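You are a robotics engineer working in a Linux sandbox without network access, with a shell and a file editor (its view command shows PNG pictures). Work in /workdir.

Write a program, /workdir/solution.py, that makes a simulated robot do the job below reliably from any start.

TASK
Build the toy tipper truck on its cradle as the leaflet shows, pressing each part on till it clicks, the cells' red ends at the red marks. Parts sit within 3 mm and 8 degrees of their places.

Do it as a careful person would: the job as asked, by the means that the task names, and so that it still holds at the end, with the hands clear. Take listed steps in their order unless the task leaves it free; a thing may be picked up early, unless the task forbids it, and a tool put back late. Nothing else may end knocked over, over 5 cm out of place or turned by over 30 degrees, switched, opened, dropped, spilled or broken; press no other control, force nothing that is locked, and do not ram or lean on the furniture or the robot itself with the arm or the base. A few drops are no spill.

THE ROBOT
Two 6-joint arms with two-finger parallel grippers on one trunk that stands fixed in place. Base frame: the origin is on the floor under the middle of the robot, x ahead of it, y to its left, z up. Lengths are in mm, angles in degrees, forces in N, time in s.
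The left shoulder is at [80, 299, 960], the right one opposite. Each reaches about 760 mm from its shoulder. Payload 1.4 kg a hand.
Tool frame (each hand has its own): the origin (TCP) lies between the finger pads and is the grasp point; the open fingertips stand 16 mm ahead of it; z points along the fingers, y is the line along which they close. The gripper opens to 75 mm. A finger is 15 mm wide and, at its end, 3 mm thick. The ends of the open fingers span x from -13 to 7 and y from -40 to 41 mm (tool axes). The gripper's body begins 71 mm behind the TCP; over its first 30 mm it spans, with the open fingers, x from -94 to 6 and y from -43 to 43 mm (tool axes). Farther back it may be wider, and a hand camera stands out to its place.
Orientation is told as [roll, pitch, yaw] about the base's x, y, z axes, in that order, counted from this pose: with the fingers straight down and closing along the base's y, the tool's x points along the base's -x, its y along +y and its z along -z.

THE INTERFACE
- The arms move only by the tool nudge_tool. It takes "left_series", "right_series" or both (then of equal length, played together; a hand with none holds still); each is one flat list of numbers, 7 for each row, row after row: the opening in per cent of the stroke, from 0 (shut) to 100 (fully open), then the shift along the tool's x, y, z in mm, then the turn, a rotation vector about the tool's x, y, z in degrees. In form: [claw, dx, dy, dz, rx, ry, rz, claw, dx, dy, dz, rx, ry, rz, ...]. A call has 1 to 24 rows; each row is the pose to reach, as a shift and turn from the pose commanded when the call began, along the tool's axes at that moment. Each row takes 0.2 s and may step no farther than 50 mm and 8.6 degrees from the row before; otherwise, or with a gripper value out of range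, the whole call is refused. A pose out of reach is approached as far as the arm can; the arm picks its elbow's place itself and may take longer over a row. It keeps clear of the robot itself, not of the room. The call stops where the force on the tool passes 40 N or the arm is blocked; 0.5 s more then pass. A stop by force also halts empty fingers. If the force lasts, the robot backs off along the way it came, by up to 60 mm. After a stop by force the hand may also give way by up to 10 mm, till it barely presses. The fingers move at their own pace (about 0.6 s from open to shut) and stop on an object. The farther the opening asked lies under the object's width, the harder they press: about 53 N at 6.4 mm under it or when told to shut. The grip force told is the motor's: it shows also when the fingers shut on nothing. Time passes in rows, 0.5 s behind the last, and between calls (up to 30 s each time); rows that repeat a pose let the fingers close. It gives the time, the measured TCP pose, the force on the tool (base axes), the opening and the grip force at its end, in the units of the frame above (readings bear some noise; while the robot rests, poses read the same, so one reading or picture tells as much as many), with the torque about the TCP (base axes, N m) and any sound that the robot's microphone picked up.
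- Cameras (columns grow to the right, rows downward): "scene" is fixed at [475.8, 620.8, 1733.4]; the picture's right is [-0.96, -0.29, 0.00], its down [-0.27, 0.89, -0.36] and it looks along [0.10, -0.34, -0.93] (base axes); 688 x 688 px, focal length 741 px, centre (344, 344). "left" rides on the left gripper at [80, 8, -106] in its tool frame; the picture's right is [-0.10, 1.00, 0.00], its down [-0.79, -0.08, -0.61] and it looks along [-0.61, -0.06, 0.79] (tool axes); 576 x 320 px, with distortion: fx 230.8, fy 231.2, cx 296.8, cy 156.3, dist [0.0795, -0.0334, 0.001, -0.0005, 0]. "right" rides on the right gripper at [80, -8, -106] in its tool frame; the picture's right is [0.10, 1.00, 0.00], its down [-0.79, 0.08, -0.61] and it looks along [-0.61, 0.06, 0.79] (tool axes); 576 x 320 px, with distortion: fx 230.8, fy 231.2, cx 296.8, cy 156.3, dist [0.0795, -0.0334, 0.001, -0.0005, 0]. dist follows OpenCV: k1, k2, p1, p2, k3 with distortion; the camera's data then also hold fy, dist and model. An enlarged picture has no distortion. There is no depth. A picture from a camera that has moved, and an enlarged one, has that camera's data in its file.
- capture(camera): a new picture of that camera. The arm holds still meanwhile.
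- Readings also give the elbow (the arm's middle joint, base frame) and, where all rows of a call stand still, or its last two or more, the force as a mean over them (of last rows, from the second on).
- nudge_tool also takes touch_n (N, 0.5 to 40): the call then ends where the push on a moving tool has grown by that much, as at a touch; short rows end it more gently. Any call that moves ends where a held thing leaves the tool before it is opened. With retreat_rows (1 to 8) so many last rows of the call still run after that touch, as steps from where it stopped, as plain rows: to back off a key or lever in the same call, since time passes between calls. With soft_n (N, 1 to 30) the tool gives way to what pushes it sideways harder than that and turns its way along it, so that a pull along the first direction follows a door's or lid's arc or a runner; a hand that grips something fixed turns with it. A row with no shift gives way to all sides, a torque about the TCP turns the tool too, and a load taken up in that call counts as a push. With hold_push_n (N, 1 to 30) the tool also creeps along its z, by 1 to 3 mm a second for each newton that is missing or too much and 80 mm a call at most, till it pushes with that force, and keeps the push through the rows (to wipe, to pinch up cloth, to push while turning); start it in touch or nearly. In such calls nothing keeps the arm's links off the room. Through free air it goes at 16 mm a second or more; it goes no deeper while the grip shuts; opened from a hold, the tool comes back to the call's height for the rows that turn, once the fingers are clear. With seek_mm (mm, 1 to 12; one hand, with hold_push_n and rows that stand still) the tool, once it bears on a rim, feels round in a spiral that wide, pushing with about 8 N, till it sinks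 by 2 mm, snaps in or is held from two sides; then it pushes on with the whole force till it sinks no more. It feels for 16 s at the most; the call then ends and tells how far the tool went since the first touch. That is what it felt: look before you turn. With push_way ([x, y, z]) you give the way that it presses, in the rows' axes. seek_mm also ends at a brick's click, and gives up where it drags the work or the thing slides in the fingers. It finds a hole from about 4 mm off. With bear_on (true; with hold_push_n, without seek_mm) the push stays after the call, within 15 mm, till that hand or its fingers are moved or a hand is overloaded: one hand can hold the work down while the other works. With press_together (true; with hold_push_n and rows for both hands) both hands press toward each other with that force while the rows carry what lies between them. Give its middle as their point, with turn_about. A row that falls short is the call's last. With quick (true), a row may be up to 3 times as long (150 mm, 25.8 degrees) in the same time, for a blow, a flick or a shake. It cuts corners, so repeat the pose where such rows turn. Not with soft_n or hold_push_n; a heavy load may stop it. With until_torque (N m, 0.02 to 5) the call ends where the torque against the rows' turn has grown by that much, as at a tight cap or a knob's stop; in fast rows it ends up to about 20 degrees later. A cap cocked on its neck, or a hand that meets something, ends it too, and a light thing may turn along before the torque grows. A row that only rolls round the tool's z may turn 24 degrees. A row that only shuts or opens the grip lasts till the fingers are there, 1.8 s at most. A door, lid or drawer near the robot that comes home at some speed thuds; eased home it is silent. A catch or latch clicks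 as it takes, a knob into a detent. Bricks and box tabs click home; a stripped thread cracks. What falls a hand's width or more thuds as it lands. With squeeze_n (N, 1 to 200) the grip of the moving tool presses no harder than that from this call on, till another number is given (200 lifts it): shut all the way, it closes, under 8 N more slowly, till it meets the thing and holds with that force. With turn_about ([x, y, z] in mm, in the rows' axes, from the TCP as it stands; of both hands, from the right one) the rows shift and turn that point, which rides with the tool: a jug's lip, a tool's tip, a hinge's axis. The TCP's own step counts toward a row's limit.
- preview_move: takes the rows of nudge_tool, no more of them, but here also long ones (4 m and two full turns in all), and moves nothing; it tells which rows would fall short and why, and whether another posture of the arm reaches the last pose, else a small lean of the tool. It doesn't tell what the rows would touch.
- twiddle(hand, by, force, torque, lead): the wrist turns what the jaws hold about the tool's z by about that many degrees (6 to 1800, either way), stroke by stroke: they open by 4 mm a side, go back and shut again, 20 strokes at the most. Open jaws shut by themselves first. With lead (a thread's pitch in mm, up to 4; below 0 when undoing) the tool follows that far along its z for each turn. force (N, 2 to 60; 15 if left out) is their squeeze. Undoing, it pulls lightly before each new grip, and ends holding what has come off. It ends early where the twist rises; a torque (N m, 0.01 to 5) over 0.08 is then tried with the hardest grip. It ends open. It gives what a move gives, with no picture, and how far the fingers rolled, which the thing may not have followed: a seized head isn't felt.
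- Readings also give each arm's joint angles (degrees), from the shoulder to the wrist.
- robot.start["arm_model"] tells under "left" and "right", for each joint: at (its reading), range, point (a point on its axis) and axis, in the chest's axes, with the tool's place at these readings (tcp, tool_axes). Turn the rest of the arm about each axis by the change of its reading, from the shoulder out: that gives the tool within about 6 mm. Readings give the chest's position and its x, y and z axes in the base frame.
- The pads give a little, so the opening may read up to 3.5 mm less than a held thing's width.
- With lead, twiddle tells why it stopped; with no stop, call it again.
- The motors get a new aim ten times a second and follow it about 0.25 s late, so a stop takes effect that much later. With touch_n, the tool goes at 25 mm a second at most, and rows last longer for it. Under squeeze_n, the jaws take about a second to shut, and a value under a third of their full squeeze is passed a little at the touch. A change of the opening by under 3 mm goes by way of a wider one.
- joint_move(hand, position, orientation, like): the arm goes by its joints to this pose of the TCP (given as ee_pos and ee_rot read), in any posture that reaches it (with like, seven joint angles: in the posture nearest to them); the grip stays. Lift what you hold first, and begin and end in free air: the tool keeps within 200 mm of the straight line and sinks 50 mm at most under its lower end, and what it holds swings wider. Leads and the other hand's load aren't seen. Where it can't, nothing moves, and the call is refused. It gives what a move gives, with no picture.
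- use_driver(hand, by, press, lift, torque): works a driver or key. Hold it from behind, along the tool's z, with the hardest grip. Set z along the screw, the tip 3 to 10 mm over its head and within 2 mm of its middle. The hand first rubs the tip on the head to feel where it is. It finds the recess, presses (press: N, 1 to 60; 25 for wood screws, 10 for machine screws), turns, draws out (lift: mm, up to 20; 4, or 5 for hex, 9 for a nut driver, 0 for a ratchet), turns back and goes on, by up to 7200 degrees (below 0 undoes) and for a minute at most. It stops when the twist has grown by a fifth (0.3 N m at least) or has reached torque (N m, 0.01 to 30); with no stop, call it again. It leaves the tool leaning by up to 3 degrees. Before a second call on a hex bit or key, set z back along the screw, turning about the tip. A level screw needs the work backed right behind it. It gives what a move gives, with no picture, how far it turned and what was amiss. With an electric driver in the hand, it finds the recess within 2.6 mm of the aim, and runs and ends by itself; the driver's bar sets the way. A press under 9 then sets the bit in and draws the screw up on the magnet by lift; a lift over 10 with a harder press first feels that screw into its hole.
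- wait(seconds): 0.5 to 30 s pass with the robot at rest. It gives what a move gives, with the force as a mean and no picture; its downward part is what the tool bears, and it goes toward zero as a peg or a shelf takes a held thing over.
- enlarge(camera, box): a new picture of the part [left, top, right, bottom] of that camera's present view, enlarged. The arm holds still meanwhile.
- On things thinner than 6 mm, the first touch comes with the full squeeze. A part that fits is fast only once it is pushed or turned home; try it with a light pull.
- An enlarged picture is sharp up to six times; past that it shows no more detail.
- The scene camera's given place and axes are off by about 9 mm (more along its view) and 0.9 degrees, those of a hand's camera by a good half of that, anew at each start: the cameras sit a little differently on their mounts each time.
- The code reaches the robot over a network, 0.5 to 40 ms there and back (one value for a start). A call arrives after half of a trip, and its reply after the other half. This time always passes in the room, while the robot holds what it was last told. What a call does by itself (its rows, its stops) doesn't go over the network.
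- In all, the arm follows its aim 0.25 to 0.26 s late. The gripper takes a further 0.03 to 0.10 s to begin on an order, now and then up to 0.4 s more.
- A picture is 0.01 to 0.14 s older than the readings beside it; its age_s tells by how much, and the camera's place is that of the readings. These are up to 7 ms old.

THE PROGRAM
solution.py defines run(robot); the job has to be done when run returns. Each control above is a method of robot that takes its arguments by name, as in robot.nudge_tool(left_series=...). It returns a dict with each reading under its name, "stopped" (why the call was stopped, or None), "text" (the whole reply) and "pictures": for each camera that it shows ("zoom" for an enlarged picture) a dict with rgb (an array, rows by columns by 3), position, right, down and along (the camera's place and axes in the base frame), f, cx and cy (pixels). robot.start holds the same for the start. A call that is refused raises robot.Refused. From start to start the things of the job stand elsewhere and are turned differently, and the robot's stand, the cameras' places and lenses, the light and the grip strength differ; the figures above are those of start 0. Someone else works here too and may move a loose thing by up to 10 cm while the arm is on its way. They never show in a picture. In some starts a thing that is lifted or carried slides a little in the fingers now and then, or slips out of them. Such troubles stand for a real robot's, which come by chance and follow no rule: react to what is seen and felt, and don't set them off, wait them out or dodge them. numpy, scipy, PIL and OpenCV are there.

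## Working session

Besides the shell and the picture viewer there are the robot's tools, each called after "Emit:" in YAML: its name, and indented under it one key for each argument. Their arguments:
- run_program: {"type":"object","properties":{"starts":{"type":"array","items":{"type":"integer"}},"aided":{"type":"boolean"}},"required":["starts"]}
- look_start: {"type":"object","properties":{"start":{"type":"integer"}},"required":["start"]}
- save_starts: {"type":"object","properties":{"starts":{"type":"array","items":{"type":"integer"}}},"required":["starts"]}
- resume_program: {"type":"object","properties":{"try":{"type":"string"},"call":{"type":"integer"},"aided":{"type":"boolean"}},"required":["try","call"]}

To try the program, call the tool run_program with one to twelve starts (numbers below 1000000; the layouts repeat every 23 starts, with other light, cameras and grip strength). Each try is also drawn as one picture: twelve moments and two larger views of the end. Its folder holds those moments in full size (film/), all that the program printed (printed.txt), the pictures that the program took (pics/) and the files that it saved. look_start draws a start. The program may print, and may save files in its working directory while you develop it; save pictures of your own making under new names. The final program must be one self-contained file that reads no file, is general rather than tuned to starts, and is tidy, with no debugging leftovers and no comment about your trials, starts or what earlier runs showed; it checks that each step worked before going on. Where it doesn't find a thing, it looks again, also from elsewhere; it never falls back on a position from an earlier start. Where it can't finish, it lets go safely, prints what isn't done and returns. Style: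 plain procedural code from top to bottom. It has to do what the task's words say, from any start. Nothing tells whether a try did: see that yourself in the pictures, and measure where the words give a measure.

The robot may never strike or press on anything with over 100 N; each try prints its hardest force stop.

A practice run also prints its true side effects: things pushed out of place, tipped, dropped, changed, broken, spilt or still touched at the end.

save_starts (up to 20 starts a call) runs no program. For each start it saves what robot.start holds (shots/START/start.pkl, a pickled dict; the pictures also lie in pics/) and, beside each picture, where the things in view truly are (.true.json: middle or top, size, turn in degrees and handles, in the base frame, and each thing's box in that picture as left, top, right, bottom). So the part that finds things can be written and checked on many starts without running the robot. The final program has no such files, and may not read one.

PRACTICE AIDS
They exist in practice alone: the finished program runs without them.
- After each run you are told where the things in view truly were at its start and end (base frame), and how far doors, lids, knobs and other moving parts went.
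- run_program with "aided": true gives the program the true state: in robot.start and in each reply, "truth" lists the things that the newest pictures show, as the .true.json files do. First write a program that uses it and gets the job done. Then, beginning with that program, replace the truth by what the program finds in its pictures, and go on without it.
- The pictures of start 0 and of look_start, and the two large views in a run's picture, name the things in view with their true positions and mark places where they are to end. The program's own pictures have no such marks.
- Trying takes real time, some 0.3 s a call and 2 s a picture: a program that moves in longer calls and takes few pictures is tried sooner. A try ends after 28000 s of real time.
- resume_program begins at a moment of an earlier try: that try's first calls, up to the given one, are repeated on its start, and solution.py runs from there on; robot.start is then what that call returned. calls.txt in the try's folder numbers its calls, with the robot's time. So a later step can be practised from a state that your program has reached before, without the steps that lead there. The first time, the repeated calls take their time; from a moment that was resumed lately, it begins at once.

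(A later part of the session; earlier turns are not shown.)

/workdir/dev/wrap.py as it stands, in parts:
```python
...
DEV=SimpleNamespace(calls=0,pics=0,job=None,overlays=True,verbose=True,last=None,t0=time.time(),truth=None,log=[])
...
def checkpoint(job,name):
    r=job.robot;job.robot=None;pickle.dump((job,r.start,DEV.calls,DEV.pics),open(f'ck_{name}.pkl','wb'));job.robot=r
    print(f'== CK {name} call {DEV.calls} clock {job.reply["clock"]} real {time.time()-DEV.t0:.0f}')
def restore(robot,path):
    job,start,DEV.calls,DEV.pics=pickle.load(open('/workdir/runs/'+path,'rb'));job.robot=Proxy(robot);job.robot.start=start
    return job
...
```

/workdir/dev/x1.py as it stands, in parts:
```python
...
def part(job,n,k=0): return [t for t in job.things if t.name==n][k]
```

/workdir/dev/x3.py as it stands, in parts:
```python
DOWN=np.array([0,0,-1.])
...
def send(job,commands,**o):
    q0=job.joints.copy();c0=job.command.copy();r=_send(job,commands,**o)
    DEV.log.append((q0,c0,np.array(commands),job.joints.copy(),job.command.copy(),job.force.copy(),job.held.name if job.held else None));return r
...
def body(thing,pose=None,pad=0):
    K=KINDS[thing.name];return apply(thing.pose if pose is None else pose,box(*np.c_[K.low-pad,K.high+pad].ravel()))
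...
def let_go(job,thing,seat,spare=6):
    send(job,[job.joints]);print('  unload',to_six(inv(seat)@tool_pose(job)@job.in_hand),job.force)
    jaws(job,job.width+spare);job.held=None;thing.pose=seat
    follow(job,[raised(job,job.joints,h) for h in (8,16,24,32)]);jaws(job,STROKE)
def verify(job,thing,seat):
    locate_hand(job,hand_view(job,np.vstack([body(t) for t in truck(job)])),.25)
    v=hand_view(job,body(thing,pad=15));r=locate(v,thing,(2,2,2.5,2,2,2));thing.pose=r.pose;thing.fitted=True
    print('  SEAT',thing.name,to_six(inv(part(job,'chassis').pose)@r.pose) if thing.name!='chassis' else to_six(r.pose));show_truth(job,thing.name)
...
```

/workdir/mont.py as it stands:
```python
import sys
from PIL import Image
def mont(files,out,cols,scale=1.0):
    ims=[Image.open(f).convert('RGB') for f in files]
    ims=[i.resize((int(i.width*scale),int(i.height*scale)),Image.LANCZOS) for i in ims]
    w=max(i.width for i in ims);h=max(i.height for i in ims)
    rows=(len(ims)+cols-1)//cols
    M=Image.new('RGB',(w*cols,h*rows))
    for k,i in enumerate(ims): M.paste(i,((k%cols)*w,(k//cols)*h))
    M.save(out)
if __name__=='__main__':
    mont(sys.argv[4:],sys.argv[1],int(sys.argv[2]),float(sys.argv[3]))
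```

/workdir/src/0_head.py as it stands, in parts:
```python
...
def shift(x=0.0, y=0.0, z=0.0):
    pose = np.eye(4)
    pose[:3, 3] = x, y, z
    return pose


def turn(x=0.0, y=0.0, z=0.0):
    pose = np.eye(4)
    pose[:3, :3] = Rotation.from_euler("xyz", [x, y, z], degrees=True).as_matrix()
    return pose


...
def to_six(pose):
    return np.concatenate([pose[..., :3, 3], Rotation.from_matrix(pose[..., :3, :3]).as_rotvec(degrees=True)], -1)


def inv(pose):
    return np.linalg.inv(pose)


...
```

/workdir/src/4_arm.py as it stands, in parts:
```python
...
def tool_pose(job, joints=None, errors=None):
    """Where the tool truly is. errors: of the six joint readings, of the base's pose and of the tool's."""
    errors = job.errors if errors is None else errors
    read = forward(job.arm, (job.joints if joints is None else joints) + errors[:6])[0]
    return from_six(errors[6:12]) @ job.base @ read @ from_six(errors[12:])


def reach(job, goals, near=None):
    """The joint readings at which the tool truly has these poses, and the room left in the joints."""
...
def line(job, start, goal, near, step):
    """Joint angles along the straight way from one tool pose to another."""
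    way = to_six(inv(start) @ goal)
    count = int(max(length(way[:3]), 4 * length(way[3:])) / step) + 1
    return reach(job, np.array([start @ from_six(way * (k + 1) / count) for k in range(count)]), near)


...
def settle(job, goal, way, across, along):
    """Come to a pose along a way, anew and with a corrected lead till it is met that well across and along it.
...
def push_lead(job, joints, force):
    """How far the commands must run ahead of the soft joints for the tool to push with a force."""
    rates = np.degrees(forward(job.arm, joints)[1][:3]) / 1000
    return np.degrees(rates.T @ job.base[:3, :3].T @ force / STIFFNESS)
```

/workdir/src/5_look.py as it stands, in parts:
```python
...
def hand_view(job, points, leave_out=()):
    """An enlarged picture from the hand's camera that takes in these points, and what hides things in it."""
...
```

```bash
cd /workdir && cat src/5_look.py src/6_plan.py build.py dev/wrap.py dev/x1.py dev/x3.py dev/r.py
```

```text
# ---------------------------------------------------------------- looking with the hand's camera

BODY = box(-94, 8, -65, 65, -120, -60)


def joined(things):
    return shape([apply(thing.pose, solid) for thing in things for solid in KINDS[thing.name].form.solids])


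def truck(job):
    return [thing for thing in job.things if thing.fitted]


def hand_view(job, points, leave_out=()):
    """An enlarged picture from the hand's camera that takes in these points, and what hides things in it."""
    lens, tool = job.robot.start["pictures"]["left"], tool_pose(job)
    size = np.array(lens["rgb"].shape[1::-1])
    local = apply(inv(tool @ job.eye), points)
    pixels = ([lens["cx"], lens["cy"]] + 1.03 * lens["f"] * local[:, :2] / local[:, 2:].clip(20)).clip(0, size)
    half = size * np.clip(((np.ptp(pixels, axis=0) + 30) / size).max(), 0.3, 1) / 2
    middle = ((pixels.min(0) + pixels.max(0)) / 2).clip(half, size - half)
    frame = np.r_[middle - half, middle + half].round().astype(int).tolist()
    view = make_view(job.robot.enlarge(camera="left", box=frame)["pictures"]["zoom"])
    view.pose = tool @ job.eye
    if job.held:
        job.held.pose = tool @ job.in_hand
    view.things = [(thing, (KINDS[thing.name].form, thing.pose)) for thing in job.things]
    view.hand = (shape(finger_solids(job.width) + carriage_solids(job.width) + [BODY]), tool)
    return block(view, leave_out)


def block(view, leave_out):
    view.blockers = [view.hand] + [blocker for thing, blocker in view.things if all(thing is not t for t in leave_out)]
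    return view


def calibrate_eye(job):
    """Find how the camera sits on the hand from how the fingers show in it."""
    sights = []
    for opening in (STROKE, 45, 22):
        jaws(job, opening)
        view = hand_view(job, apply(tool_pose(job), box(-10, 10, -opening / 2 - 8, opening / 2 + 8, -25, 22)))
        view.pose, view.blockers = job.eye, []
        sights.append((shape(finger_solids(job.width)), view))
    result = fit(sights, np.eye(4), (7, 5, 7, 0.4, 0.4, 0.4))
    if result.share > 0.3:
        job.eye = inv(result.pose) @ job.eye
    return result.share > 0.3


def locate_hand(job, view, least=0.35):
    """Correct the arm's errors by how the cradle and the truck show in a view (a Kalman step)."""
    tool = tool_pose(job)
    pivot = shift(*tool[:3, 3])
    job.doubt += np.diag(np.r_[np.full(6, 0.1), np.zeros(12)] ** 2)
    rates = np.transpose([gap(tool, tool_pose(job, errors=job.errors + 0.01 * e)) / 0.01 for e in np.eye(18)])
    spread = np.linalg.cholesky(rates @ job.doubt @ rates.T)
    result = fit([(joined(truck(job)), block(view, truck(job)))], np.eye(4), spread, pivot)
    if result.share < least:
        return False
    gain = job.doubt @ rates.T @ inv(spread).T
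    job.errors = job.errors + gain @ result.state
    job.doubt -= gain @ (np.eye(6) - inv(result.information)) @ gain.T
    view.pose, view.hand = tool_pose(job) @ job.eye, (view.hand[0], tool_pose(job))
    if job.held:
        job.held.pose[:] = tool_pose(job) @ job.in_hand
    return True


def locate(view, thing, spread):
    """Fit a thing to a view; how much of it shows there."""
    result = fit([(KINDS[thing.name].form, block(view, [thing]))], thing.pose, spread)
    return result


# ---------------------------------------------------------------- keeping clear

FINGER_SKIN = np.vstack([skin(finger_solids(0)[:1], 3), skin(finger_solids(0)[1:2], 7), skin(carriage_solids(0)[:1], 14)])
BODY_SKIN = skin([BODY, box(-80, -10, -35, 35, -200, -120)], 16)
CAMERA_SKIN = skin([box(-13, 13, -13, 13, -27, 0)], 7)
LEAFLET = np.array([0, -0.866, 0.5, 54])  # the plane that the leaflet leans behind


def hand_skin(job, width):
    finger = FINGER_SKIN + [0, width / 2, 0]
    return np.vstack([finger, finger * [1, -1, 1], BODY_SKIN, apply(job.eye, CAMERA_SKIN)])


def clearance(tools, points, things, most=20):
    """For each tool pose, how far points that ride on the tool keep from table, leaflet and things."""
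    least = np.full(len(tools), float(most))
    for plane in (np.array([0, 0, 1, 0]), LEAFLET):
        local = plane @ tools
        least = np.minimum(least, (local[:, :3] @ points.T).min(1) + local[:, 3])
    for thing in things:
        form = KINDS[thing.name].form
        middle = (form.corners.min(0) + form.corners.max(0)) / 2
        radius = length(form.corners - middle).max() + most
        poses = inv(thing.pose) @ tools
        centres = apply(inv(poses), [middle])[:, 0]
        pose, point = np.nonzero((centres ** 2).sum(1)[:, None] - 2 * centres @ points.T + (points ** 2).sum(1) < radius ** 2)
        local = np.einsum("nij,nj->ni", poses[pose, :3, :3], points[point]) + poses[pose, :3, 3]
        np.minimum.at(least, pose, distance(local, form, most))
    return least


def others(job, *things):
    return [thing for thing in job.things if all(thing is not t for t in things)]


def raised(job, joints, height):
    """Joint angles that have the tool higher, and leaning more if they must."""
    for lean in (0, 6, 12, 20, 30):
        tool = tool_pose(job, joints)
        axis = np.cross(tool[:3, 3] - apply(job.base, job.arm.points[0]), [0, 0, 1])
        goal = shift(*tool[:3, 3] + [0, 0, height]) @ from_six(np.r_[0, 0, 0, lean * axis / length(axis)]) @ shift(*-tool[:3, 3]) @ tool
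        higher, room = reach(job, goal, joints)
        if room > 1:
            return higher
    return joints - [0, height / 9, 0, 0, 0, 0]


def travel(job, goal):
    """Go to joint angles, by as low a way as keeps the hand and what it holds clear of everything."""
    points = hand_skin(job, job.width)
    if job.held:
        points = np.vstack([points, apply(job.in_hand, KINDS[job.held.name].skin)])
    heights = (0, 30, 60, 100, 150)
    ups, downs = ([raised(job, joints, h) if h else joints for h in heights] for joints in (job.joints, goal))
    ways = []
    for up, down in sorted(np.ndindex(5, 5), key=sum):
        corners = [job.joints, ups[up], downs[down], goal]
        legs = [np.linspace(a, b, int(length((b - a) * [10, 9, 7, 4, 4, 2]) / 18) + 2)[1:]
                for a, b in zip(corners, corners[1:]) if abs(a - b).max() > 0.01]
        tools = tool_pose(job, np.vstack([job.joints] + legs))
        clear = clearance(tools, points, others(job, job.held))
        wanted = np.minimum(16, np.minimum(*(clear[k] - 3 + 0.2 * length((tools - tools[k])[:, :3, 3]) for k in (0, -1))))
        ways.append(((clear - wanted).min(), legs))
        if ways[-1][0] >= 0:
            break
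    arrived = all(follow(job, np.vstack([leg[1:-1:2], leg[-1]])) for leg in max(ways, key=lambda way: way[0])[1])
    if arrived:
        jump(job, job.joints)
    return arrived


def hand_pose(anchor, azimuth, tilt, roll=0):
    """The tool pose that has the fingertips' lower corner at the anchor. The fingers lean from straight down
    by tilt toward the azimuth, and that plane is rolled about the azimuth's line."""
    return shift(*anchor) @ turn(z=azimuth) @ turn(x=roll) @ turn(y=180 - tilt) @ shift(-6.5, 0, -16)


def grips(name):
    """Ways to hold a kind of thing: the tool's pose in its frame, the width between the pads and a demerit."""
    def ways(width, anchors, azimuths, tilts, best, rolls=(0,), demerit=0.0):
        return [(hand_pose(anchor, 0, 0, 0) @ inv(hand_pose((0, 0, 0), 0, 0)) @ np.eye(4), width, 0) for anchor in ()] + [
            (turn(z=azimuth) @ hand_pose((-back, side, height), 0, tilt, roll), width, demerit + abs(tilt - best) / 25 + k / 5)
            for k, (back, side, height) in enumerate(anchors) for azimuth in azimuths for tilt in tilts for roll in rolls]

    if name == "chassis":
        return ways(53, [(50, 0, 6)], [180], range(10, 55, 5), 22) + ways(53, [(10, 0, 6)], [0], range(0, 50, 10), 20, demerit=1)
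    if name == "axle":
        return ways(30, [(7, 0, 7)], [0, 180], range(10, 55, 5), 25)
    if name == "gearbox":
        return ways(26, [(-1, 0, 12.5), (3, 0, 12.5)], [180], range(0, 60, 5), 35) + ways(26, [(6, 0, 12.5)], [0], range(0, 50, 10), 20)
    if name == "cell":
        return ways(14, [(5, 0, -3.5)], [0, 180], range(-10, 50, 5), 20)
    if name == "cover":
        return ways(54, [(0, 0, 9)], [0, 180], range(10, 60, 5), 30)
    if name == "wheel":
        return ways(44, [(back, 0, -4) for back in (4, 0, 8)], [90, -90], range(10, 60, 5), 20)
    if name == "cab":
        return ways(52, [(4, 0, 32)], [180, 0], range(10, 65, 5), 30)
    if name == "bed":
        return ways(58, [(back, 0, 14) for back in (20, 35, 50)], [180], range(10, 65, 5), 30)
    return ways(16, [(3, 0, 4)], range(0, 360, 15), range(10, 65, 5), 20)


def rate(job, thing, tools, widths, spare, way=(0, 0, -1), force=0):
    """A mark in mm for how well the hand can hold a thing at these tool poses, having come along a way."""
    joints, room = reach(job, tools)
    for k in np.flatnonzero(room > 0):
        pushing = joints[k] + push_lead(job, joints[k], force * np.array(way))
        room[k] = min(room[k], (pushing - job.arm.limits[0]).min(), (job.arm.limits[1] - pushing).min())
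    marks = np.minimum(room, 8)
    for width in set(widths):
        some = np.flatnonzero((widths == width) & (room > 0))
        for back in (0, 14) if len(some) else ():
            points = hand_skin(job, min(width + spare, STROKE))
            marks[some] = np.minimum(marks[some], clearance(shift(*-back * np.array(way)) @ tools[some], points, others(job, thing), 8))
    return marks


import sys,glob
src=''.join(open(f).read() for f in sorted(glob.glob('/workdir/src/*.py')))
if len(sys.argv)>1:
    src+='\n\n'+open('/workdir/dev/wrap.py').read()+'\n'
    for a in sys.argv[1:]: src+=(open(a).read() if a.endswith('.py') else a)+'\n'
open('/workdir/solution.py','w').write(src.rstrip()+'\n')
compile(src,'s','exec')
import pickle,time,os,copy
np.set_printoptions(suppress=True,precision=1,linewidth=220)
WB0=shift(601,175.8,748)@turn(z=-135)
DEV=SimpleNamespace(calls=0,pics=0,job=None,overlays=True,verbose=True,last=None,t0=time.time(),truth=None,log=[])
class Proxy:
    def __init__(s,r): s.r=r;s.start=r.start;s.Refused=r.Refused
    def __getattr__(s,n):
        def f(**k):
            DEV.calls+=1;o=getattr(s.r,n)(**k)
            if 'truth' in o: DEV.truth=o['truth']
            t=[l for l in o['text'].split('\n') if not l.startswith(('left_','right_','clock','chest','left joints','right joints','truth','stops so far'))]
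            if n not in('enlarge','capture') and (t or o['stopped']): print(f'  [{DEV.calls}]',(' | '.join(t) or o['stopped'])[:400])
            return o
        return f
def overlay(view,items,name,gamma=.7):
    im=(255*(view.rgb/255.)**gamma).astype(np.uint8)
    for form,pose in items:
        p,a=visible_edges(form,pose,view)
        if len(p)<5: continue
        px,an=image_edges(view,apply(pose,p),a@pose[:3,:3].T);n,m,ap=match_edges(view,px,an)
        for q,ok in zip(px,(abs(m)<1)&(ap<2.5)):
            x,y=int(q[0]),int(q[1]);im[y:y+2,x:x+2]=(0,255,0) if ok else (255,0,255)
    cv2.putText(im,name,(4,14),0,.5,(255,255,0),1);cv2.imwrite(name.split()[0]+'.jpg',im[...,::-1])
_fit=fit
def fit(sights,pose,spread,pivot=None):
    import sys
    t=time.time();r=_fit(sights,pose,spread,pivot);who=sys._getframe(1).f_code.co_name
    if who!='detect':
        DEV.pics+=1;d=gap(r.pose@inv(pose)@(pose if pivot is None else pivot),pose if pivot is None else pivot)
        if DEV.verbose: print(f'  o{DEV.pics:03d} {who} share {r.share:.2f} n {r.count} d {d} {time.time()-t:.1f}s')
        if DEV.overlays: overlay(sights[-1][1],[(sights[-1][0],r.pose)],f'o{DEV.pics:03d} {who} {r.share:.2f}')
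    return r
def true_pose(t):
    n=t['name'].split()[-1];K=KINDS[n]
    p=shift(*apply(inv(WB0),t['centre']))@turn(z=t['yaw']+135)@shift(*-(K.low+K.high)/2)
    return n,p
def show_truth(job,*names):
    DEV.calls+=1;T=job.robot.r.capture(camera='scene').get('truth',[])
    for t in T:
        if t['name'].split()[-1] not in KINDS: continue
        n,p=true_pose(t)
        if n in names: print('  TRUE',n,p[:3,3],wrap(t['yaw']+135),'tilt',t['tilt'])
def snap(job,name,pt=None,w=115):
    c=job.robot.start['pictures']['scene'];d=apply(WB0,tool_pose(job)[:3,3] if pt is None else pt)-c['position']
    x,y=c['cx']+c['f']*(d@c['right'])/(d@c['along']),c['cy']+c['f']*(d@c['down'])/(d@c['along'])
    cv2.imwrite(name+'.jpg',job.robot.enlarge(camera='scene',box=[int(x-w/2),int(y-w/2),int(x+w/2),int(y+w/2)])['pictures']['zoom']['rgb'][...,::-1])
def checkpoint(job,name):
    r=job.robot;job.robot=None;pickle.dump((job,r.start,DEV.calls,DEV.pics),open(f'ck_{name}.pkl','wb'));job.robot=r
    print(f'== CK {name} call {DEV.calls} clock {job.reply["clock"]} real {time.time()-DEV.t0:.0f}')
def restore(robot,path):
    job,start,DEV.calls,DEV.pics=pickle.load(open('/workdir/runs/'+path,'rb'));job.robot=Proxy(robot);job.robot.start=start
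    return job
def aided_things(T):
    out=[SimpleNamespace(name='cradle',pose=np.eye(4),fitted=True)]
    for t in T:
        if t['name'].split()[-1] not in KINDS: continue
        n,p=true_pose(t);p[2,3]=KINDS[n].rest;out.append(SimpleNamespace(name=n,pose=p,fitted=False))
    return out
def begin(robot):
    robot=Proxy(robot);arm=make_arm(robot.start,'left')
    job=SimpleNamespace(robot=robot,arm=arm,base=inv(WB0),errors=np.zeros(18),opening=STROKE,held=None,in_hand=None,things=[],
        doubt=np.diag(np.r_[[1,1.5,1.5,1.5,1.5,1.5],[10,10,10,.3,.3,1],[2,2,2,.5,.5,.5]]**2))
    take_readings(job,robot.start);job.command=job.joints
    lens=robot.start['pictures']['left'];job.eye=inv(forward(arm,job.joints)[0])@from_axes(*(lens[k] for k in("position","right","down","along")))
    r=robot.start;R=shift(*r['right_ee_pos'])@turn(*r['right_ee_rot'])@turn(y=180);d=to_six(inv(R)@shift(260,-250,1020)@turn(y=180))
    robot.nudge_tool(right_series=[float(x) for k in range(1,8) for x in [100,*d*k/7]])
    jump(job,solve(arm,shift(150,520,1000)@turn(z=60)@turn(y=180),job.joints)[0])
    job.things=aided_things(robot.capture(camera='scene')['truth'])
    travel(job,reach(job,hand_pose((20,0,140),90,40))[0]);print('eye',calibrate_eye(job),job.eye[:3,3])
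    for p in (hand_pose((0,-10,95),110,25),hand_pose((-30,0,100),180,35),hand_pose((40,-30,90),75,40)):
        q,room=reach(job,p);travel(job,q)
        locate_hand(job,hand_view(job,KINDS['cradle'].form.corners))
    return job
def part(job,n,k=0): return [t for t in job.things if t.name==n][k]
DOWN=np.array([0,0,-1.])
_send=send
def send(job,commands,**o):
    q0=job.joints.copy();c0=job.command.copy();r=_send(job,commands,**o)
    DEV.log.append((q0,c0,np.array(commands),job.joints.copy(),job.command.copy(),job.force.copy(),job.held.name if job.held else None));return r
def choose(job,thing,seats,way=DOWN,force=20,pose=None):
    G=grips(thing.name);poses=np.array([g[0] for g in G]);W=np.array([g[1] for g in G]);D=np.array([g[2] for g in G])
    a=rate(job,thing,(thing.pose if pose is None else pose)@poses,W,12);best=[]
    for seat in seats:
        b=rate(job,thing,seat@poses,W,4,way,force);m=np.minimum(np.minimum(a,b),3.5)+.05*(a+b)-D;k=m.argmax();best.append((m[k],k,seat,a[k],b[k]))
    m,k,seat,a,b=max(best,key=lambda x:x[0]);print('choose',thing.name,round(m,1),'pick',round(a,1),'seat',round(b,1),'N',apply(poses[k],[6.5,0,16]),'z',poses[k][:3,2].round(2)*100)
    return poses[k],W[k],seat
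def body(thing,pose=None,pad=0):
    K=KINDS[thing.name];return apply(thing.pose if pose is None else pose,box(*np.c_[K.low-pad,K.high+pad].ravel()))
def pick(job,thing,G,w,squeeze=50):
    job.opening=min(w+16,STROKE);K=KINDS[thing.name]
    up=K.high[2]-apply(G,[6.5,0,16])[2]
    travel(job,raised(job,reach(job,thing.pose@G)[0],up+22))
    r=locate(hand_view(job,body(thing,pad=12)),thing,(6,6,2,.5,.5,4*(K.period>1)));thing.pose=r.pose
    glide(job,shift(z=up+8)@thing.pose@G);n=DEV.calls;g=thing.pose@G;settle(job,g,DOWN,1.5,1.5);print('  pick miss',DEV.calls-n,gap(g,tool_pose(job)),job.joints)
    before=tool_pose(job)
    jaws(job,0,squeeze_n=squeeze);print('  width',job.width,job.reply['left_grip_force'],gap(before,tool_pose(job)))
    job.held=thing;job.in_hand=inv(tool_pose(job))@thing.pose;job.in_hand[1,3]=inv(G)[1,3]
    follow(job,[raised(job,job.joints,25)])
def hover(job,thing,seat,way,depth):
    travel(job,reach(job,shift(*-way*(depth+14))@seat@inv(job.in_hand))[0])
    locate_hand(job,hand_view(job,np.vstack([body(t) for t in truck(job)])),.25)
    v=hand_view(job,np.vstack([body(thing,pad=8),body(thing,seat,8)]))
    r=fit([(KINDS[thing.name].form,block(v,[thing]))],thing.pose,(2,.6,2,1,3,1),tool_pose(job));job.in_hand=inv(tool_pose(job))@r.pose;thing.pose=r.pose
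    locate_hand(job,v,.25)
def insert(job,thing,seat,way,depth,forces=(0,3,6,10,14,19),extra=(0,0,0)):
    g=seat@inv(job.in_hand)
    h=shift(*-way*(depth+3))@g;n=DEV.calls;L=settle(job,h,way,.8,4);print('  ins miss',DEV.calls-n,gap(h,tool_pose(job)),job.joints)
    path=line(job,h,g,job.joints,4)[0];q=path[-1];send(job,path+L);print('  at',gap(g,tool_pose(job)),job.force)
    for F in forces[1:]:
        if 'snap' in job.heard: break
        send(job,[q+L+push_lead(job,q,F*(way+extra))]);print('  F',F,gap(g,tool_pose(job)),job.force,job.width)
def let_go(job,thing,seat,spare=6):
    send(job,[job.joints]);print('  unload',to_six(inv(seat)@tool_pose(job)@job.in_hand),job.force)
    jaws(job,job.width+spare);job.held=None;thing.pose=seat
    follow(job,[raised(job,job.joints,h) for h in (8,16,24,32)]);jaws(job,STROKE)
def verify(job,thing,seat):
    locate_hand(job,hand_view(job,np.vstack([body(t) for t in truck(job)])),.25)
    v=hand_view(job,body(thing,pad=15));r=locate(v,thing,(2,2,2.5,2,2,2));thing.pose=r.pose;thing.fitted=True
    print('  SEAT',thing.name,to_six(inv(part(job,'chassis').pose)@r.pose) if thing.name!='chassis' else to_six(r.pose));show_truth(job,thing.name)
def mount(job,thing,seats,depth,way=DOWN,**k):
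    G,w,seat=choose(job,thing,seats,way);pick(job,thing,G,w);hover(job,thing,seat,way,depth);checkpoint(job,thing.name+'_hover')
    insert(job,thing,seat,way,depth,**k);snap(job,'s_'+thing.name);let_go(job,thing,seat);verify(job,thing,seat);checkpoint(job,thing.name)
    pickle.dump(DEV.log,open('log.pkl','wb'))
def put(job,thing,pose):
    G,w,seat=choose(job,thing,[pose],force=0);pick(job,thing,G,w)
    travel(job,reach(job,shift(z=20)@pose@inv(job.in_hand))[0]);insert(job,thing,pose,DOWN,4,(0,3));let_go(job,thing,pose,12)
def poke(job,thing,point,az=180,tilt=25,forces=(3,6,10,14,19)):
    job.opening=0;g=thing.pose@hand_pose(point,az,tilt) if abs(wrap(heading(thing.pose)))<90 else thing.pose@turn(z=180)@hand_pose(point,az,tilt)
    travel(job,reach(job,shift(z=20)@g)[0]);h=shift(z=5)@g;L=settle(job,h,DOWN,1.5,4)
    path=line(job,h,g,job.joints,4)[0];q=path[-1];send(job,path+L);print('  poke at',gap(g,tool_pose(job)),job.force)
    for F in forces:
        if 'snap' in job.heard: break
        send(job,[q+L+push_lead(job,q,F*DOWN)]);print('  F',F,gap(g,tool_pose(job)),job.force)
    send(job,[job.joints]);follow(job,[raised(job,job.joints,30)])
def run(robot):
    job=restore(robot,'016_start1/ck_cell_hover.pkl');DEV.verbose=False
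    c=part(job,'chassis');thing=job.held;seat=c.pose@shift(10.5,-10.6,17);g=seat@inv(job.in_hand)
    h=shift(z=9)@g;L=settle(job,h,DOWN,.8,4);print(gap(g,tool_pose(job)))
    way=inv(tool_pose(job))[:3,:3]@DOWN
    t=job.reply['clock'];send(job,[job.command]*2,hold_push_n=10,seek_mm=4,push_way=way.tolist());print(job.reply['text'][-700:] and '',job.reply['clock']-t,gap(g,tool_pose(job)),job.force)
    hand_view(job,body(thing,pad=12))
    jump(job,job.joints);let_go(job,thing,seat,4);verify(job,thing,seat)
    poke(job,part(job,'axle'),(0,0,14));show_truth(job,'axle','chassis')
    poke(job,thing,(0,0,7));show_truth(job,'cell','chassis');checkpoint(job,'a')
```

```bash
cd /workdir && cat m.sh && ls runs/017_start1 runs/017_start1/pics runs/016_start1/pics | head -120; cat runs/017_start1/printed.txt | tail -40; ls v start0 start0/pics
```

```text
#!/bin/bash
# m.sh RUN cols scale files...
r=$1;c=$2;s=$3;shift 3;fs=();for f in "$@"; do fs+=($(ls /workdir/runs/$r/$f*)); done
python3 /workdir/mont.py /workdir/v/a.png $c $s "${fs[@]}"
runs/016_start1/pics:
000_left.json
000_left.png
000_right.json
000_right.png
000_scene.json
000_scene.png
003_scene.json
003_scene.png
009_zoom.json
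009_zoom.png
011_zoom.json
011_zoom.png
013_zoom.json
013_zoom.png
017_zoom.json
017_zoom.png
021_zoom.json
021_zoom.png
026_zoom.json
026_zoom.png
031_zoom.json
031_zoom.png
050_zoom.json
050_zoom.png
051_zoom.json
051_zoom.png
056_zoom.json
056_zoom.png
061_zoom.json
061_zoom.png
062_zoom.json
062_zoom.png
064_scene.json
064_scene.png
070_zoom.json
070_zoom.png
081_zoom.json
081_zoom.png
082_zoom.json
082_zoom.png
100_zoom.json
100_zoom.png
106_zoom.json
106_zoom.png
107_zoom.json
107_zoom.png
108_scene.json
108_scene.png
112_zoom.json
112_zoom.png
134_zoom.json
134_zoom.png
152_zoom.json
152_zoom.png
153_zoom.json
153_zoom.png
170_zoom.json
170_zoom.png
176_zoom.json
176_zoom.png
177_zoom.json
177_zoom.png
178_scene.json
178_scene.png
183_zoom.json
183_zoom.png
193_zoom.json
193_zoom.png
194_zoom.json
194_zoom.png
206_zoom.json
206_zoom.png
212_zoom.json
212_zoom.png
213_zoom.json
213_zoom.png
214_scene.json
214_scene.png

runs/017_start1:
calls.txt
ck_a.pkl
film
film.png
o028.jpg
o029.jpg
pics
printed.txt
solution.py

runs/017_start1/pics:
197_zoom.json
197_zoom.png
204_zoom.json
204_zoom.png
210_zoom.json
210_zoom.png
211_zoom.json
211_zoom.png
212_scene.json
212_scene.png
220_scene.json
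220_scene.png
232_scene.json
232_scene.png
[  0.4  -0.1 -11.9  -0.4   0.1   0.1]
  [171] the left tool went since the first touch: [-1.1, -0.5, 0.6]
 18.400000000000006 [-3.8 -0.9 -0.6 -8.5 -4.7 -0.8] [-0.7  0.7  7.1]
  unload [1.  3.4 3.8 8.8 5.  0.8] [-0.1 -0.4  0.7]
  SEAT cell [10.8 -9.1 15.7 -0.  -0.5  0.5]
  TRUE cell [12.6 -7.2 62. ] 12.0 tilt 62
  TRUE cell [ 171.  -123.2   13. ] 0.0 tilt 2
  poke at [-1.1  1.5  3.4  0.5  0.4  0.2] [0.3 0.1 0.7]
  [185] heard: snap
  F 3 [-1.   2.4  6.4  0.8  0.6  0.3] [-0.8  1.3  5.7]
  TRUE chassis [-1.  -0.9 40. ] 1.0 tilt 0
  TRUE axle [59.3 -0.1 43. ] -179.0 tilt 0
  poke at [ 0.  -0.7 -2.  -0.1 -0.2 -0.2] [-1.6  2.3  0.4]
  F 3 [-0.5  0.1 -1.1 -0.2 -0.2 -0. ] [-1.2  2.2  3.6]
  F 6 [-1.1  0.8  0.3 -0.1  0.  -0.1] [ 0.6 -0.   3.9]
  F 10 [-1.   1.   1.4  0.   0.2 -0.1] [-1.6  2.4  8.9]
  F 14 [-2.5  1.   2.8  0.2  0.4  0. ] [-0.1 -0.6 12.9]
  F 19 [-3.6  2.8  4.6  0.5  0.7 -0. ] [-0.4 -1.1 15.5]
  TRUE chassis [-1.  -0.9 40. ] 1.0 tilt 0
  TRUE cell [13.3 -6.5 62. ] 11.0 tilt 65
  TRUE cell [ 171.  -123.2   13. ] 0.0 tilt 2
== CK a call 200 clock 283.1 real 428
start0:
pics

start0/pics:
000_left.json
000_left.png
000_right.json
000_right.png
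000_scene.json
000_scene.png

v:
a.png
b.png
c.png
d.png
```

```bash
cd /workdir && python3 - <<'E'
import cv2,numpy as np
fs=['runs/016_start1/pics/176_zoom.png','runs/016_start1/pics/177_zoom.png','runs/016_start1/pics/193_zoom.png','runs/016_start1/pics/194_zoom.png','runs/016_start1/pics/212_zoom.png','runs/016_start1/pics/213_zoom.png']
ims=[cv2.resize((255*(cv2.imread(f)/255.)**.6).astype(np.uint8),None,fx=1.6,fy=1.6,interpolation=cv2.INTER_CUBIC) for f in fs]
cv2.imwrite('v/a.png',np.vstack([np.hstack(ims[i:i+2]) for i in (0,2,4)]))
E
cat shots/1/pics/000_scene.true.json | head -c 3500; ls runs/005_start1 runs/005_start1/pics
```

```text
{"time_s": 0.0, "things": [{"name": "truck chassis", "centre": [530.0, 240.0, 765.0], "size": [186.0, 58.0, 34.0], "yaw": -133.0, "tilt": 0, "foot_top_z": [748.0, 782.0], "box": [259, 315, 375, 444]}, {"name": "drive gearbox", "centre": [504.0, 343.0, 759.0], "size": [49.0, 58.0, 23.0], "yaw": -53.0, "tilt": 0, "foot_top_z": [748.0, 771.0], "box": [329, 431, 374, 476]}, {"name": "front axle", "centre": [421.0, 239.0, 755.0], "size": [16.0, 58.0, 14.0], "yaw": -37.0, "tilt": 0, "foot_top_z": [748.0, 762.0], "box": [382, 363, 399, 393]}, {"name": "truck wheel", "centre": [439.0, 73.0, 776.0], "size": [44.0, 44.0, 16.0], "yaw": -135.0, "tilt": 88, "foot_top_z": [754.0, 798.0], "box": [355, 242, 383, 274]}, {"name": "truck wheel", "centre": [382.0, 17.0, 776.0], "size": [44.0, 44.0, 16.0], "yaw": -135.0, "tilt": 88, "foot_top_z": [754.0, 798.0], "box": [389, 205, 415, 237]}, {"name": "truck wheel", "centre": [482.0, 30.0, 776.0], "size": [44.0, 44.0, 16.0], "yaw": -135.0, "tilt": 88, "foot_top_z": [754.0, 798.0], "box": [322, 220, 349, 251]}, {"name": "truck wheel", "centre": [425.0, -26.0, 776.0], "size": [44.0, 44.0, 16.0], "yaw":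 -135.0, "tilt": 88, "foot_top_z": [754.0, 798.0], "box": [356, 184, 382, 215]}, {"name": "pen cell", "centre": [361.0, 164.0, 761.0], "size": [50.0, 14.0, 14.0], "yaw": -135.0, "tilt": 13, "foot_top_z": [753.0, 770.0], "box": [418, 299, 445, 326]}, {"name": "pen cell", "centre": [393.0, 142.0, 761.0], "size": [50.0, 14.0, 14.0], "yaw": -135.0, "tilt": 2, "foot_top_z": [754.0, 768.0], "box": [393, 287, 421, 318]}, {"name": "battery cover", "centre": [556.0, 410.0, 758.0], "size": [58.0, 54.0, 20.0], "yaw": -126.0, "tilt": 0, "foot_top_z": [748.0, 767.0], "box": [281, 473, 341, 536]}, {"name": "truck cab", "centre": [684.0, 372.0, 776.0], "size": [48.0, 52.0, 56.0], "yaw": -135.0, "tilt": 0, "foot_top_z": [748.0, 804.0], "box": [176, 457, 238, 515]}, {"name": "roof beacon", "centre": [760.0, 420.0, 756.0], "size": [16.0, 16.0, 17.0], "yaw": -170.0, "tilt": 0, "foot_top_z": [748.0, 765.0], "box": [144, 525, 159, 539]}, {"name": "tipper bed", "centre": [755.0, 322.0, 769.0], "size": [122.0, 58.0, 42.0], "yaw": -133.0, "tilt": 0, "foot_top_z": [748.0, 790.0], "box": [101, 399, 201, 506]}]}runs/005_start1:
calls.txt
data.pkl
film
film.png
pics
printed.txt
solution.py

runs/005_start1/pics:
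000_left.json
000_left.png
000_right.json
000_right.png
000_scene.json
000_scene.png
002_scene.json
002_scene.png
003_zoom.json
003_zoom.png
004_zoom.json
004_zoom.png
005_zoom.json
005_zoom.png
006_zoom.json
006_zoom.png
007_zoom.json
007_zoom.png
008_zoom.json
008_zoom.png
009_zoom.json
009_zoom.png
010_zoom.json
010_zoom.png
011_zoom.json
011_zoom.png
012_zoom.json
012_zoom.png
013_zoom.json
013_zoom.png
014_zoom.json
014_zoom.png
015_zoom.json
015_zoom.png
016_zoom.json
016_zoom.png
```

View /workdir/v/a.png

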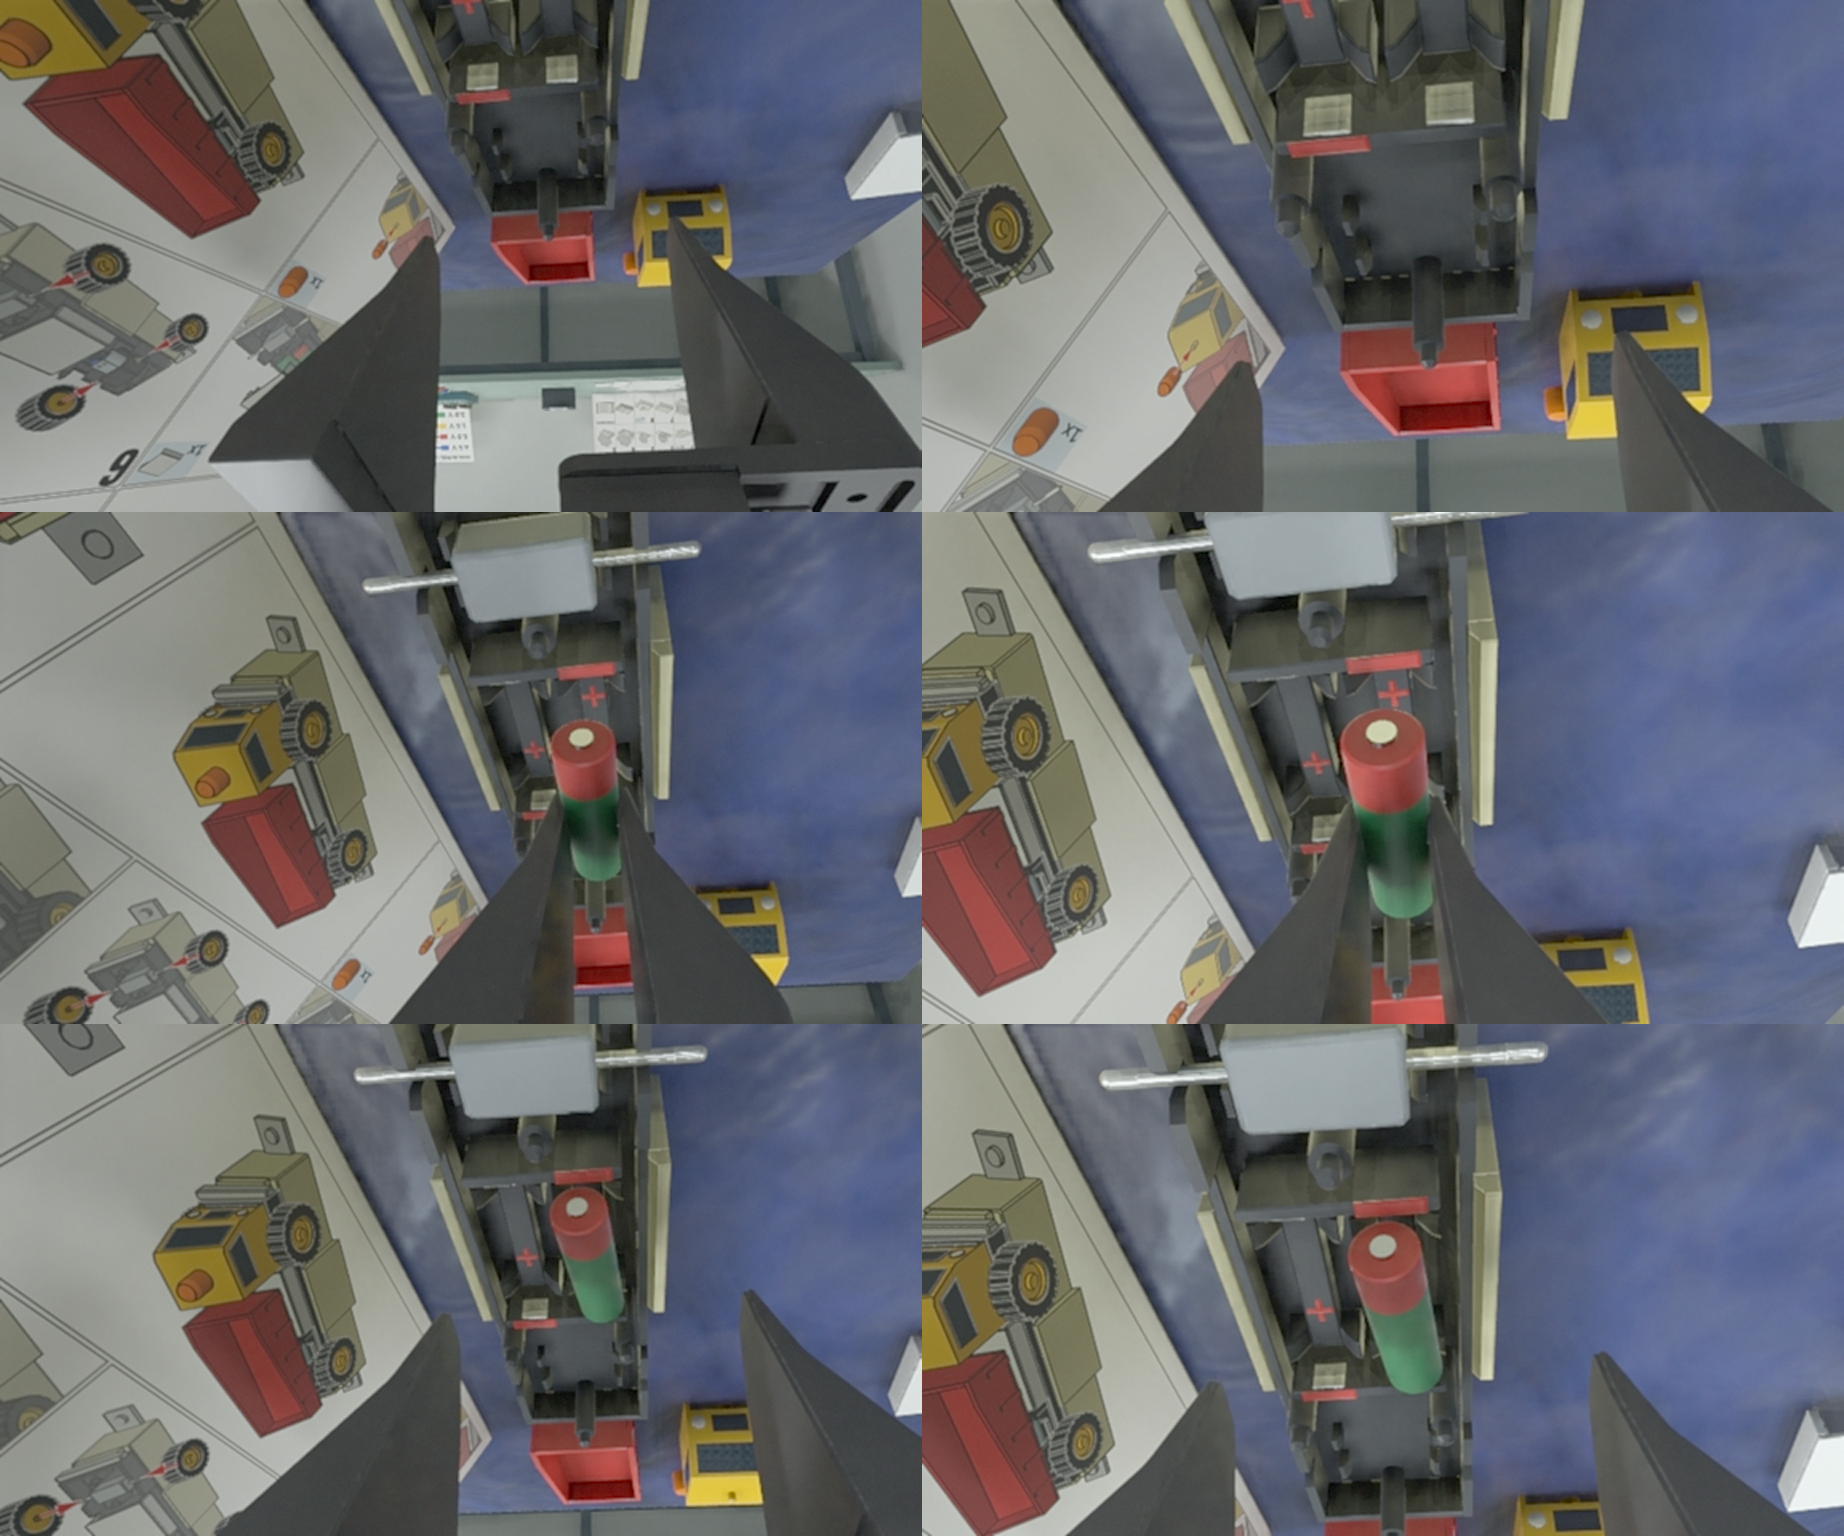

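```bash
cd /workdir && cat > dev/r.py <<'E'
def run(robot):
    job=restore(robot,'016_start1/ck_cell_hover.pkl');DEV.verbose=False
    c=part(job,'chassis');thing=job.held;seat=c.pose@shift(10.5,-10.6,18)
    print('in hand',to_six(job.in_hand))
    def st(n): print(n,to_six(inv(seat)@tool_pose(job)@job.in_hand),job.force,job.width,'SNAP' if 'snap' in job.heard else '')
    T=lambda p:seat@p@inv(job.in_hand)
    h=T(shift(-3,0,15)@turn(y=8));L=settle(job,h,DOWN,.8,4);st('settled')
    g=T(shift(-3,0,4)@turn(y=8));path=line(job,h,g,job.joints,4)[0];q=path[-1];send(job,path+L);st('down')
    send(job,[q+L+push_lead(job,q,2*DOWN)]);st('2N');hand_view(job,body(thing,pad=5))
    X=seat[:3,0]
    g=T(shift(1,0,3)@turn(y=8));q=reach(job,g,q)[0]
    for F in (2,4,6):
        send(job,[q+L+push_lead(job,q,2*DOWN+F*X)]);st(f'slide {F}')
    hand_view(job,body(thing,pad=5))
    q=reach(job,T(np.eye(4)),q)[0]
    for F,S in ((3,4),(6,2),(10,0),(14,0)):
        send(job,[q+L+push_lead(job,q,F*DOWN+S*X)]);st(f'press {F}')
        if 'snap' in job.heard: break
    hand_view(job,body(thing,pad=5))
    let_go(job,thing,seat,4);verify(job,thing,seat);checkpoint(job,'a')
E
python3 build.py dev/x1.py dev/x3.py dev/r.py
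```

```text
(no output)
```

Emit:
resume_program:
  try: "016_start1"
  call: 166
  aided: true

```text
start 1: the program ran to its end; ended at 252 s after 22 calls; force stops 0; side effects: none; picture: runs/018_start1/film.png
truly, at the start (base frame, mm): truck chassis middle [530.0, 240.0, 765.0], turned -133.0 degrees; drive gearbox middle [504.0, 343.0, 759.0], turned -53.0 degrees; front axle middle [421.0, 239.0, 755.0], turned -37.0 degrees; truck wheel middle [439.0, 73.0, 776.0], turned -135.0 degrees; truck wheel middle [382.0, 17.0, 776.0], turned -135.0 degrees; truck wheel middle [482.0, 30.0, 776.0], turned -135.0 degrees; truck wheel middle [425.0, -26.0, 776.0], turned -135.0 degrees; pen cell middle [361.0, 164.0, 761.0], turned -135.0 degrees; pen cell middle [393.0, 142.0, 761.0], turned -135.0 degrees; battery cover middle [556.0, 410.0, 758.0], turned -126.0 degrees; truck cab middle [684.0, 372.0, 776.0], turned -135.0 degrees; roof beacon middle [760.0, 420.0, 756.0], turned -170.0 degrees; tipper bed middle [755.0, 322.0, 769.0], turned -133.0 degrees
truly, at the end (base frame, mm): truck chassis middle [598.0, 175.0, 805.0], turned -135.0 degrees; drive gearbox middle [474.0, 233.0, 759.0], turned -170.0 degrees; front axle middle [558.0, 134.0, 799.0], turned 46.0 degrees; truck wheel middle [439.0, 73.0, 776.0], turned -135.0 degrees; truck wheel middle [382.0, 17.0, 776.0], turned -135.0 degrees; truck wheel middle [482.0, 30.0, 776.0], turned -135.0 degrees; truck wheel middle [425.0, -26.0, 776.0], turned -135.0 degrees; pen cell middle [586.0, 177.0, 805.0], turned -134.0 degrees; pen cell middle [393.0, 142.0, 761.0], turned -135.0 degrees; battery cover middle [556.0, 410.0, 758.0], turned -126.0 degrees; truck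 cab middle [684.0, 372.0, 776.0], turned -135.0 degrees; roof beacon middle [760.0, 420.0, 756.0], turned -170.0 degrees; tipper bed middle [755.0, 322.0, 769.0], turned -133.0 degrees; truck leaflet middle [718.0, 49.0, 881.0], turned -134.0 degrees; toy motor middle [788.0, -66.0, 758.0], turned -151.0 degrees; toy motor middle [750.0, -110.0, 758.0], turned 32.0 degrees
in hand [   1.8   -0.1   13.9 -176.9   -0.    31.6]
settled [-3.8  0.4 15.5  0.1  7.9  0. ] [-0.4  1.2 -0.1] 13.0 
down [-3.6 -0.1  5.   0.1  7.9  0. ] [ 0.4 -0.5  0.1] 13.0 
2N [-3.6 -3.2 -3.4 -0.7  7.8  0.2] [-0.4  0.8  0.1] 13.0 
slide 2 [-0.5 -0.9 -4.8 -0.2  7.5  0.3] [-3.4  2.   1.6] 13.0 
slide 4 [ 0.9 -0.7 -5.4 -0.2  7.4  0.3] [-4.5  0.6  3.1] 13.0 
slide 6 [ 2.2 -0.8 -5.4 -0.   7.3  0.1] [-7.1  1.8  3.5] 13.0 
press 3 [ 1.4 -1.9 -7.8 -0.8  0.4  0.3] [-2.1 -2.3  0.7] 13.0 
press 6 [-0.2 -1.2 -8.1 -0.6  0.4  0.3] [-2.   2.3  4.9] 13.0 
  [180] heard: snap
press 10 [ -3.3  -3.3 -11.8  -0.9   0.4   0.6] [-1.6  0.5  6.8] 13.0 SNAP
  unload [-4.3 -3.  -9.3 -0.9  0.7  0.7] [ 0.   0.  -0.5]
  SEAT cell [ 11.5 -12.9  15.   -0.   -1.4   0.6]
  TRUE cell [  9.8 -11.5  57. ] 1.0 tilt 20
  TRUE cell [ 171.  -123.2   13. ] 0.0 tilt 2
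== CK a call 188 clock 250.1 real 49
```

```bash
cd /workdir && ls runs/018_start1/pics && python3 - <<'E'
import cv2,numpy as np,glob
fs=sorted(glob.glob('runs/018_start1/pics/*zoom.png'))[-5:]
fs=fs[:3]+fs[4:]
ims=[cv2.resize((255*(cv2.imread(f)/255.)**.6).astype(np.uint8),None,fx=1.4,fy=1.4,interpolation=cv2.INTER_CUBIC) for f in fs]
cv2.imwrite('v/a.png',np.vstack([np.hstack(ims[i:i+2]) for i in (0,2)]))
E
```

```text
198_zoom.json
198_zoom.png
205_zoom.json
205_zoom.png
209_zoom.json
209_zoom.png
214_zoom.json
214_zoom.png
219_zoom.json
219_zoom.png
220_zoom.json
220_zoom.png
221_scene.json
221_scene.png
```

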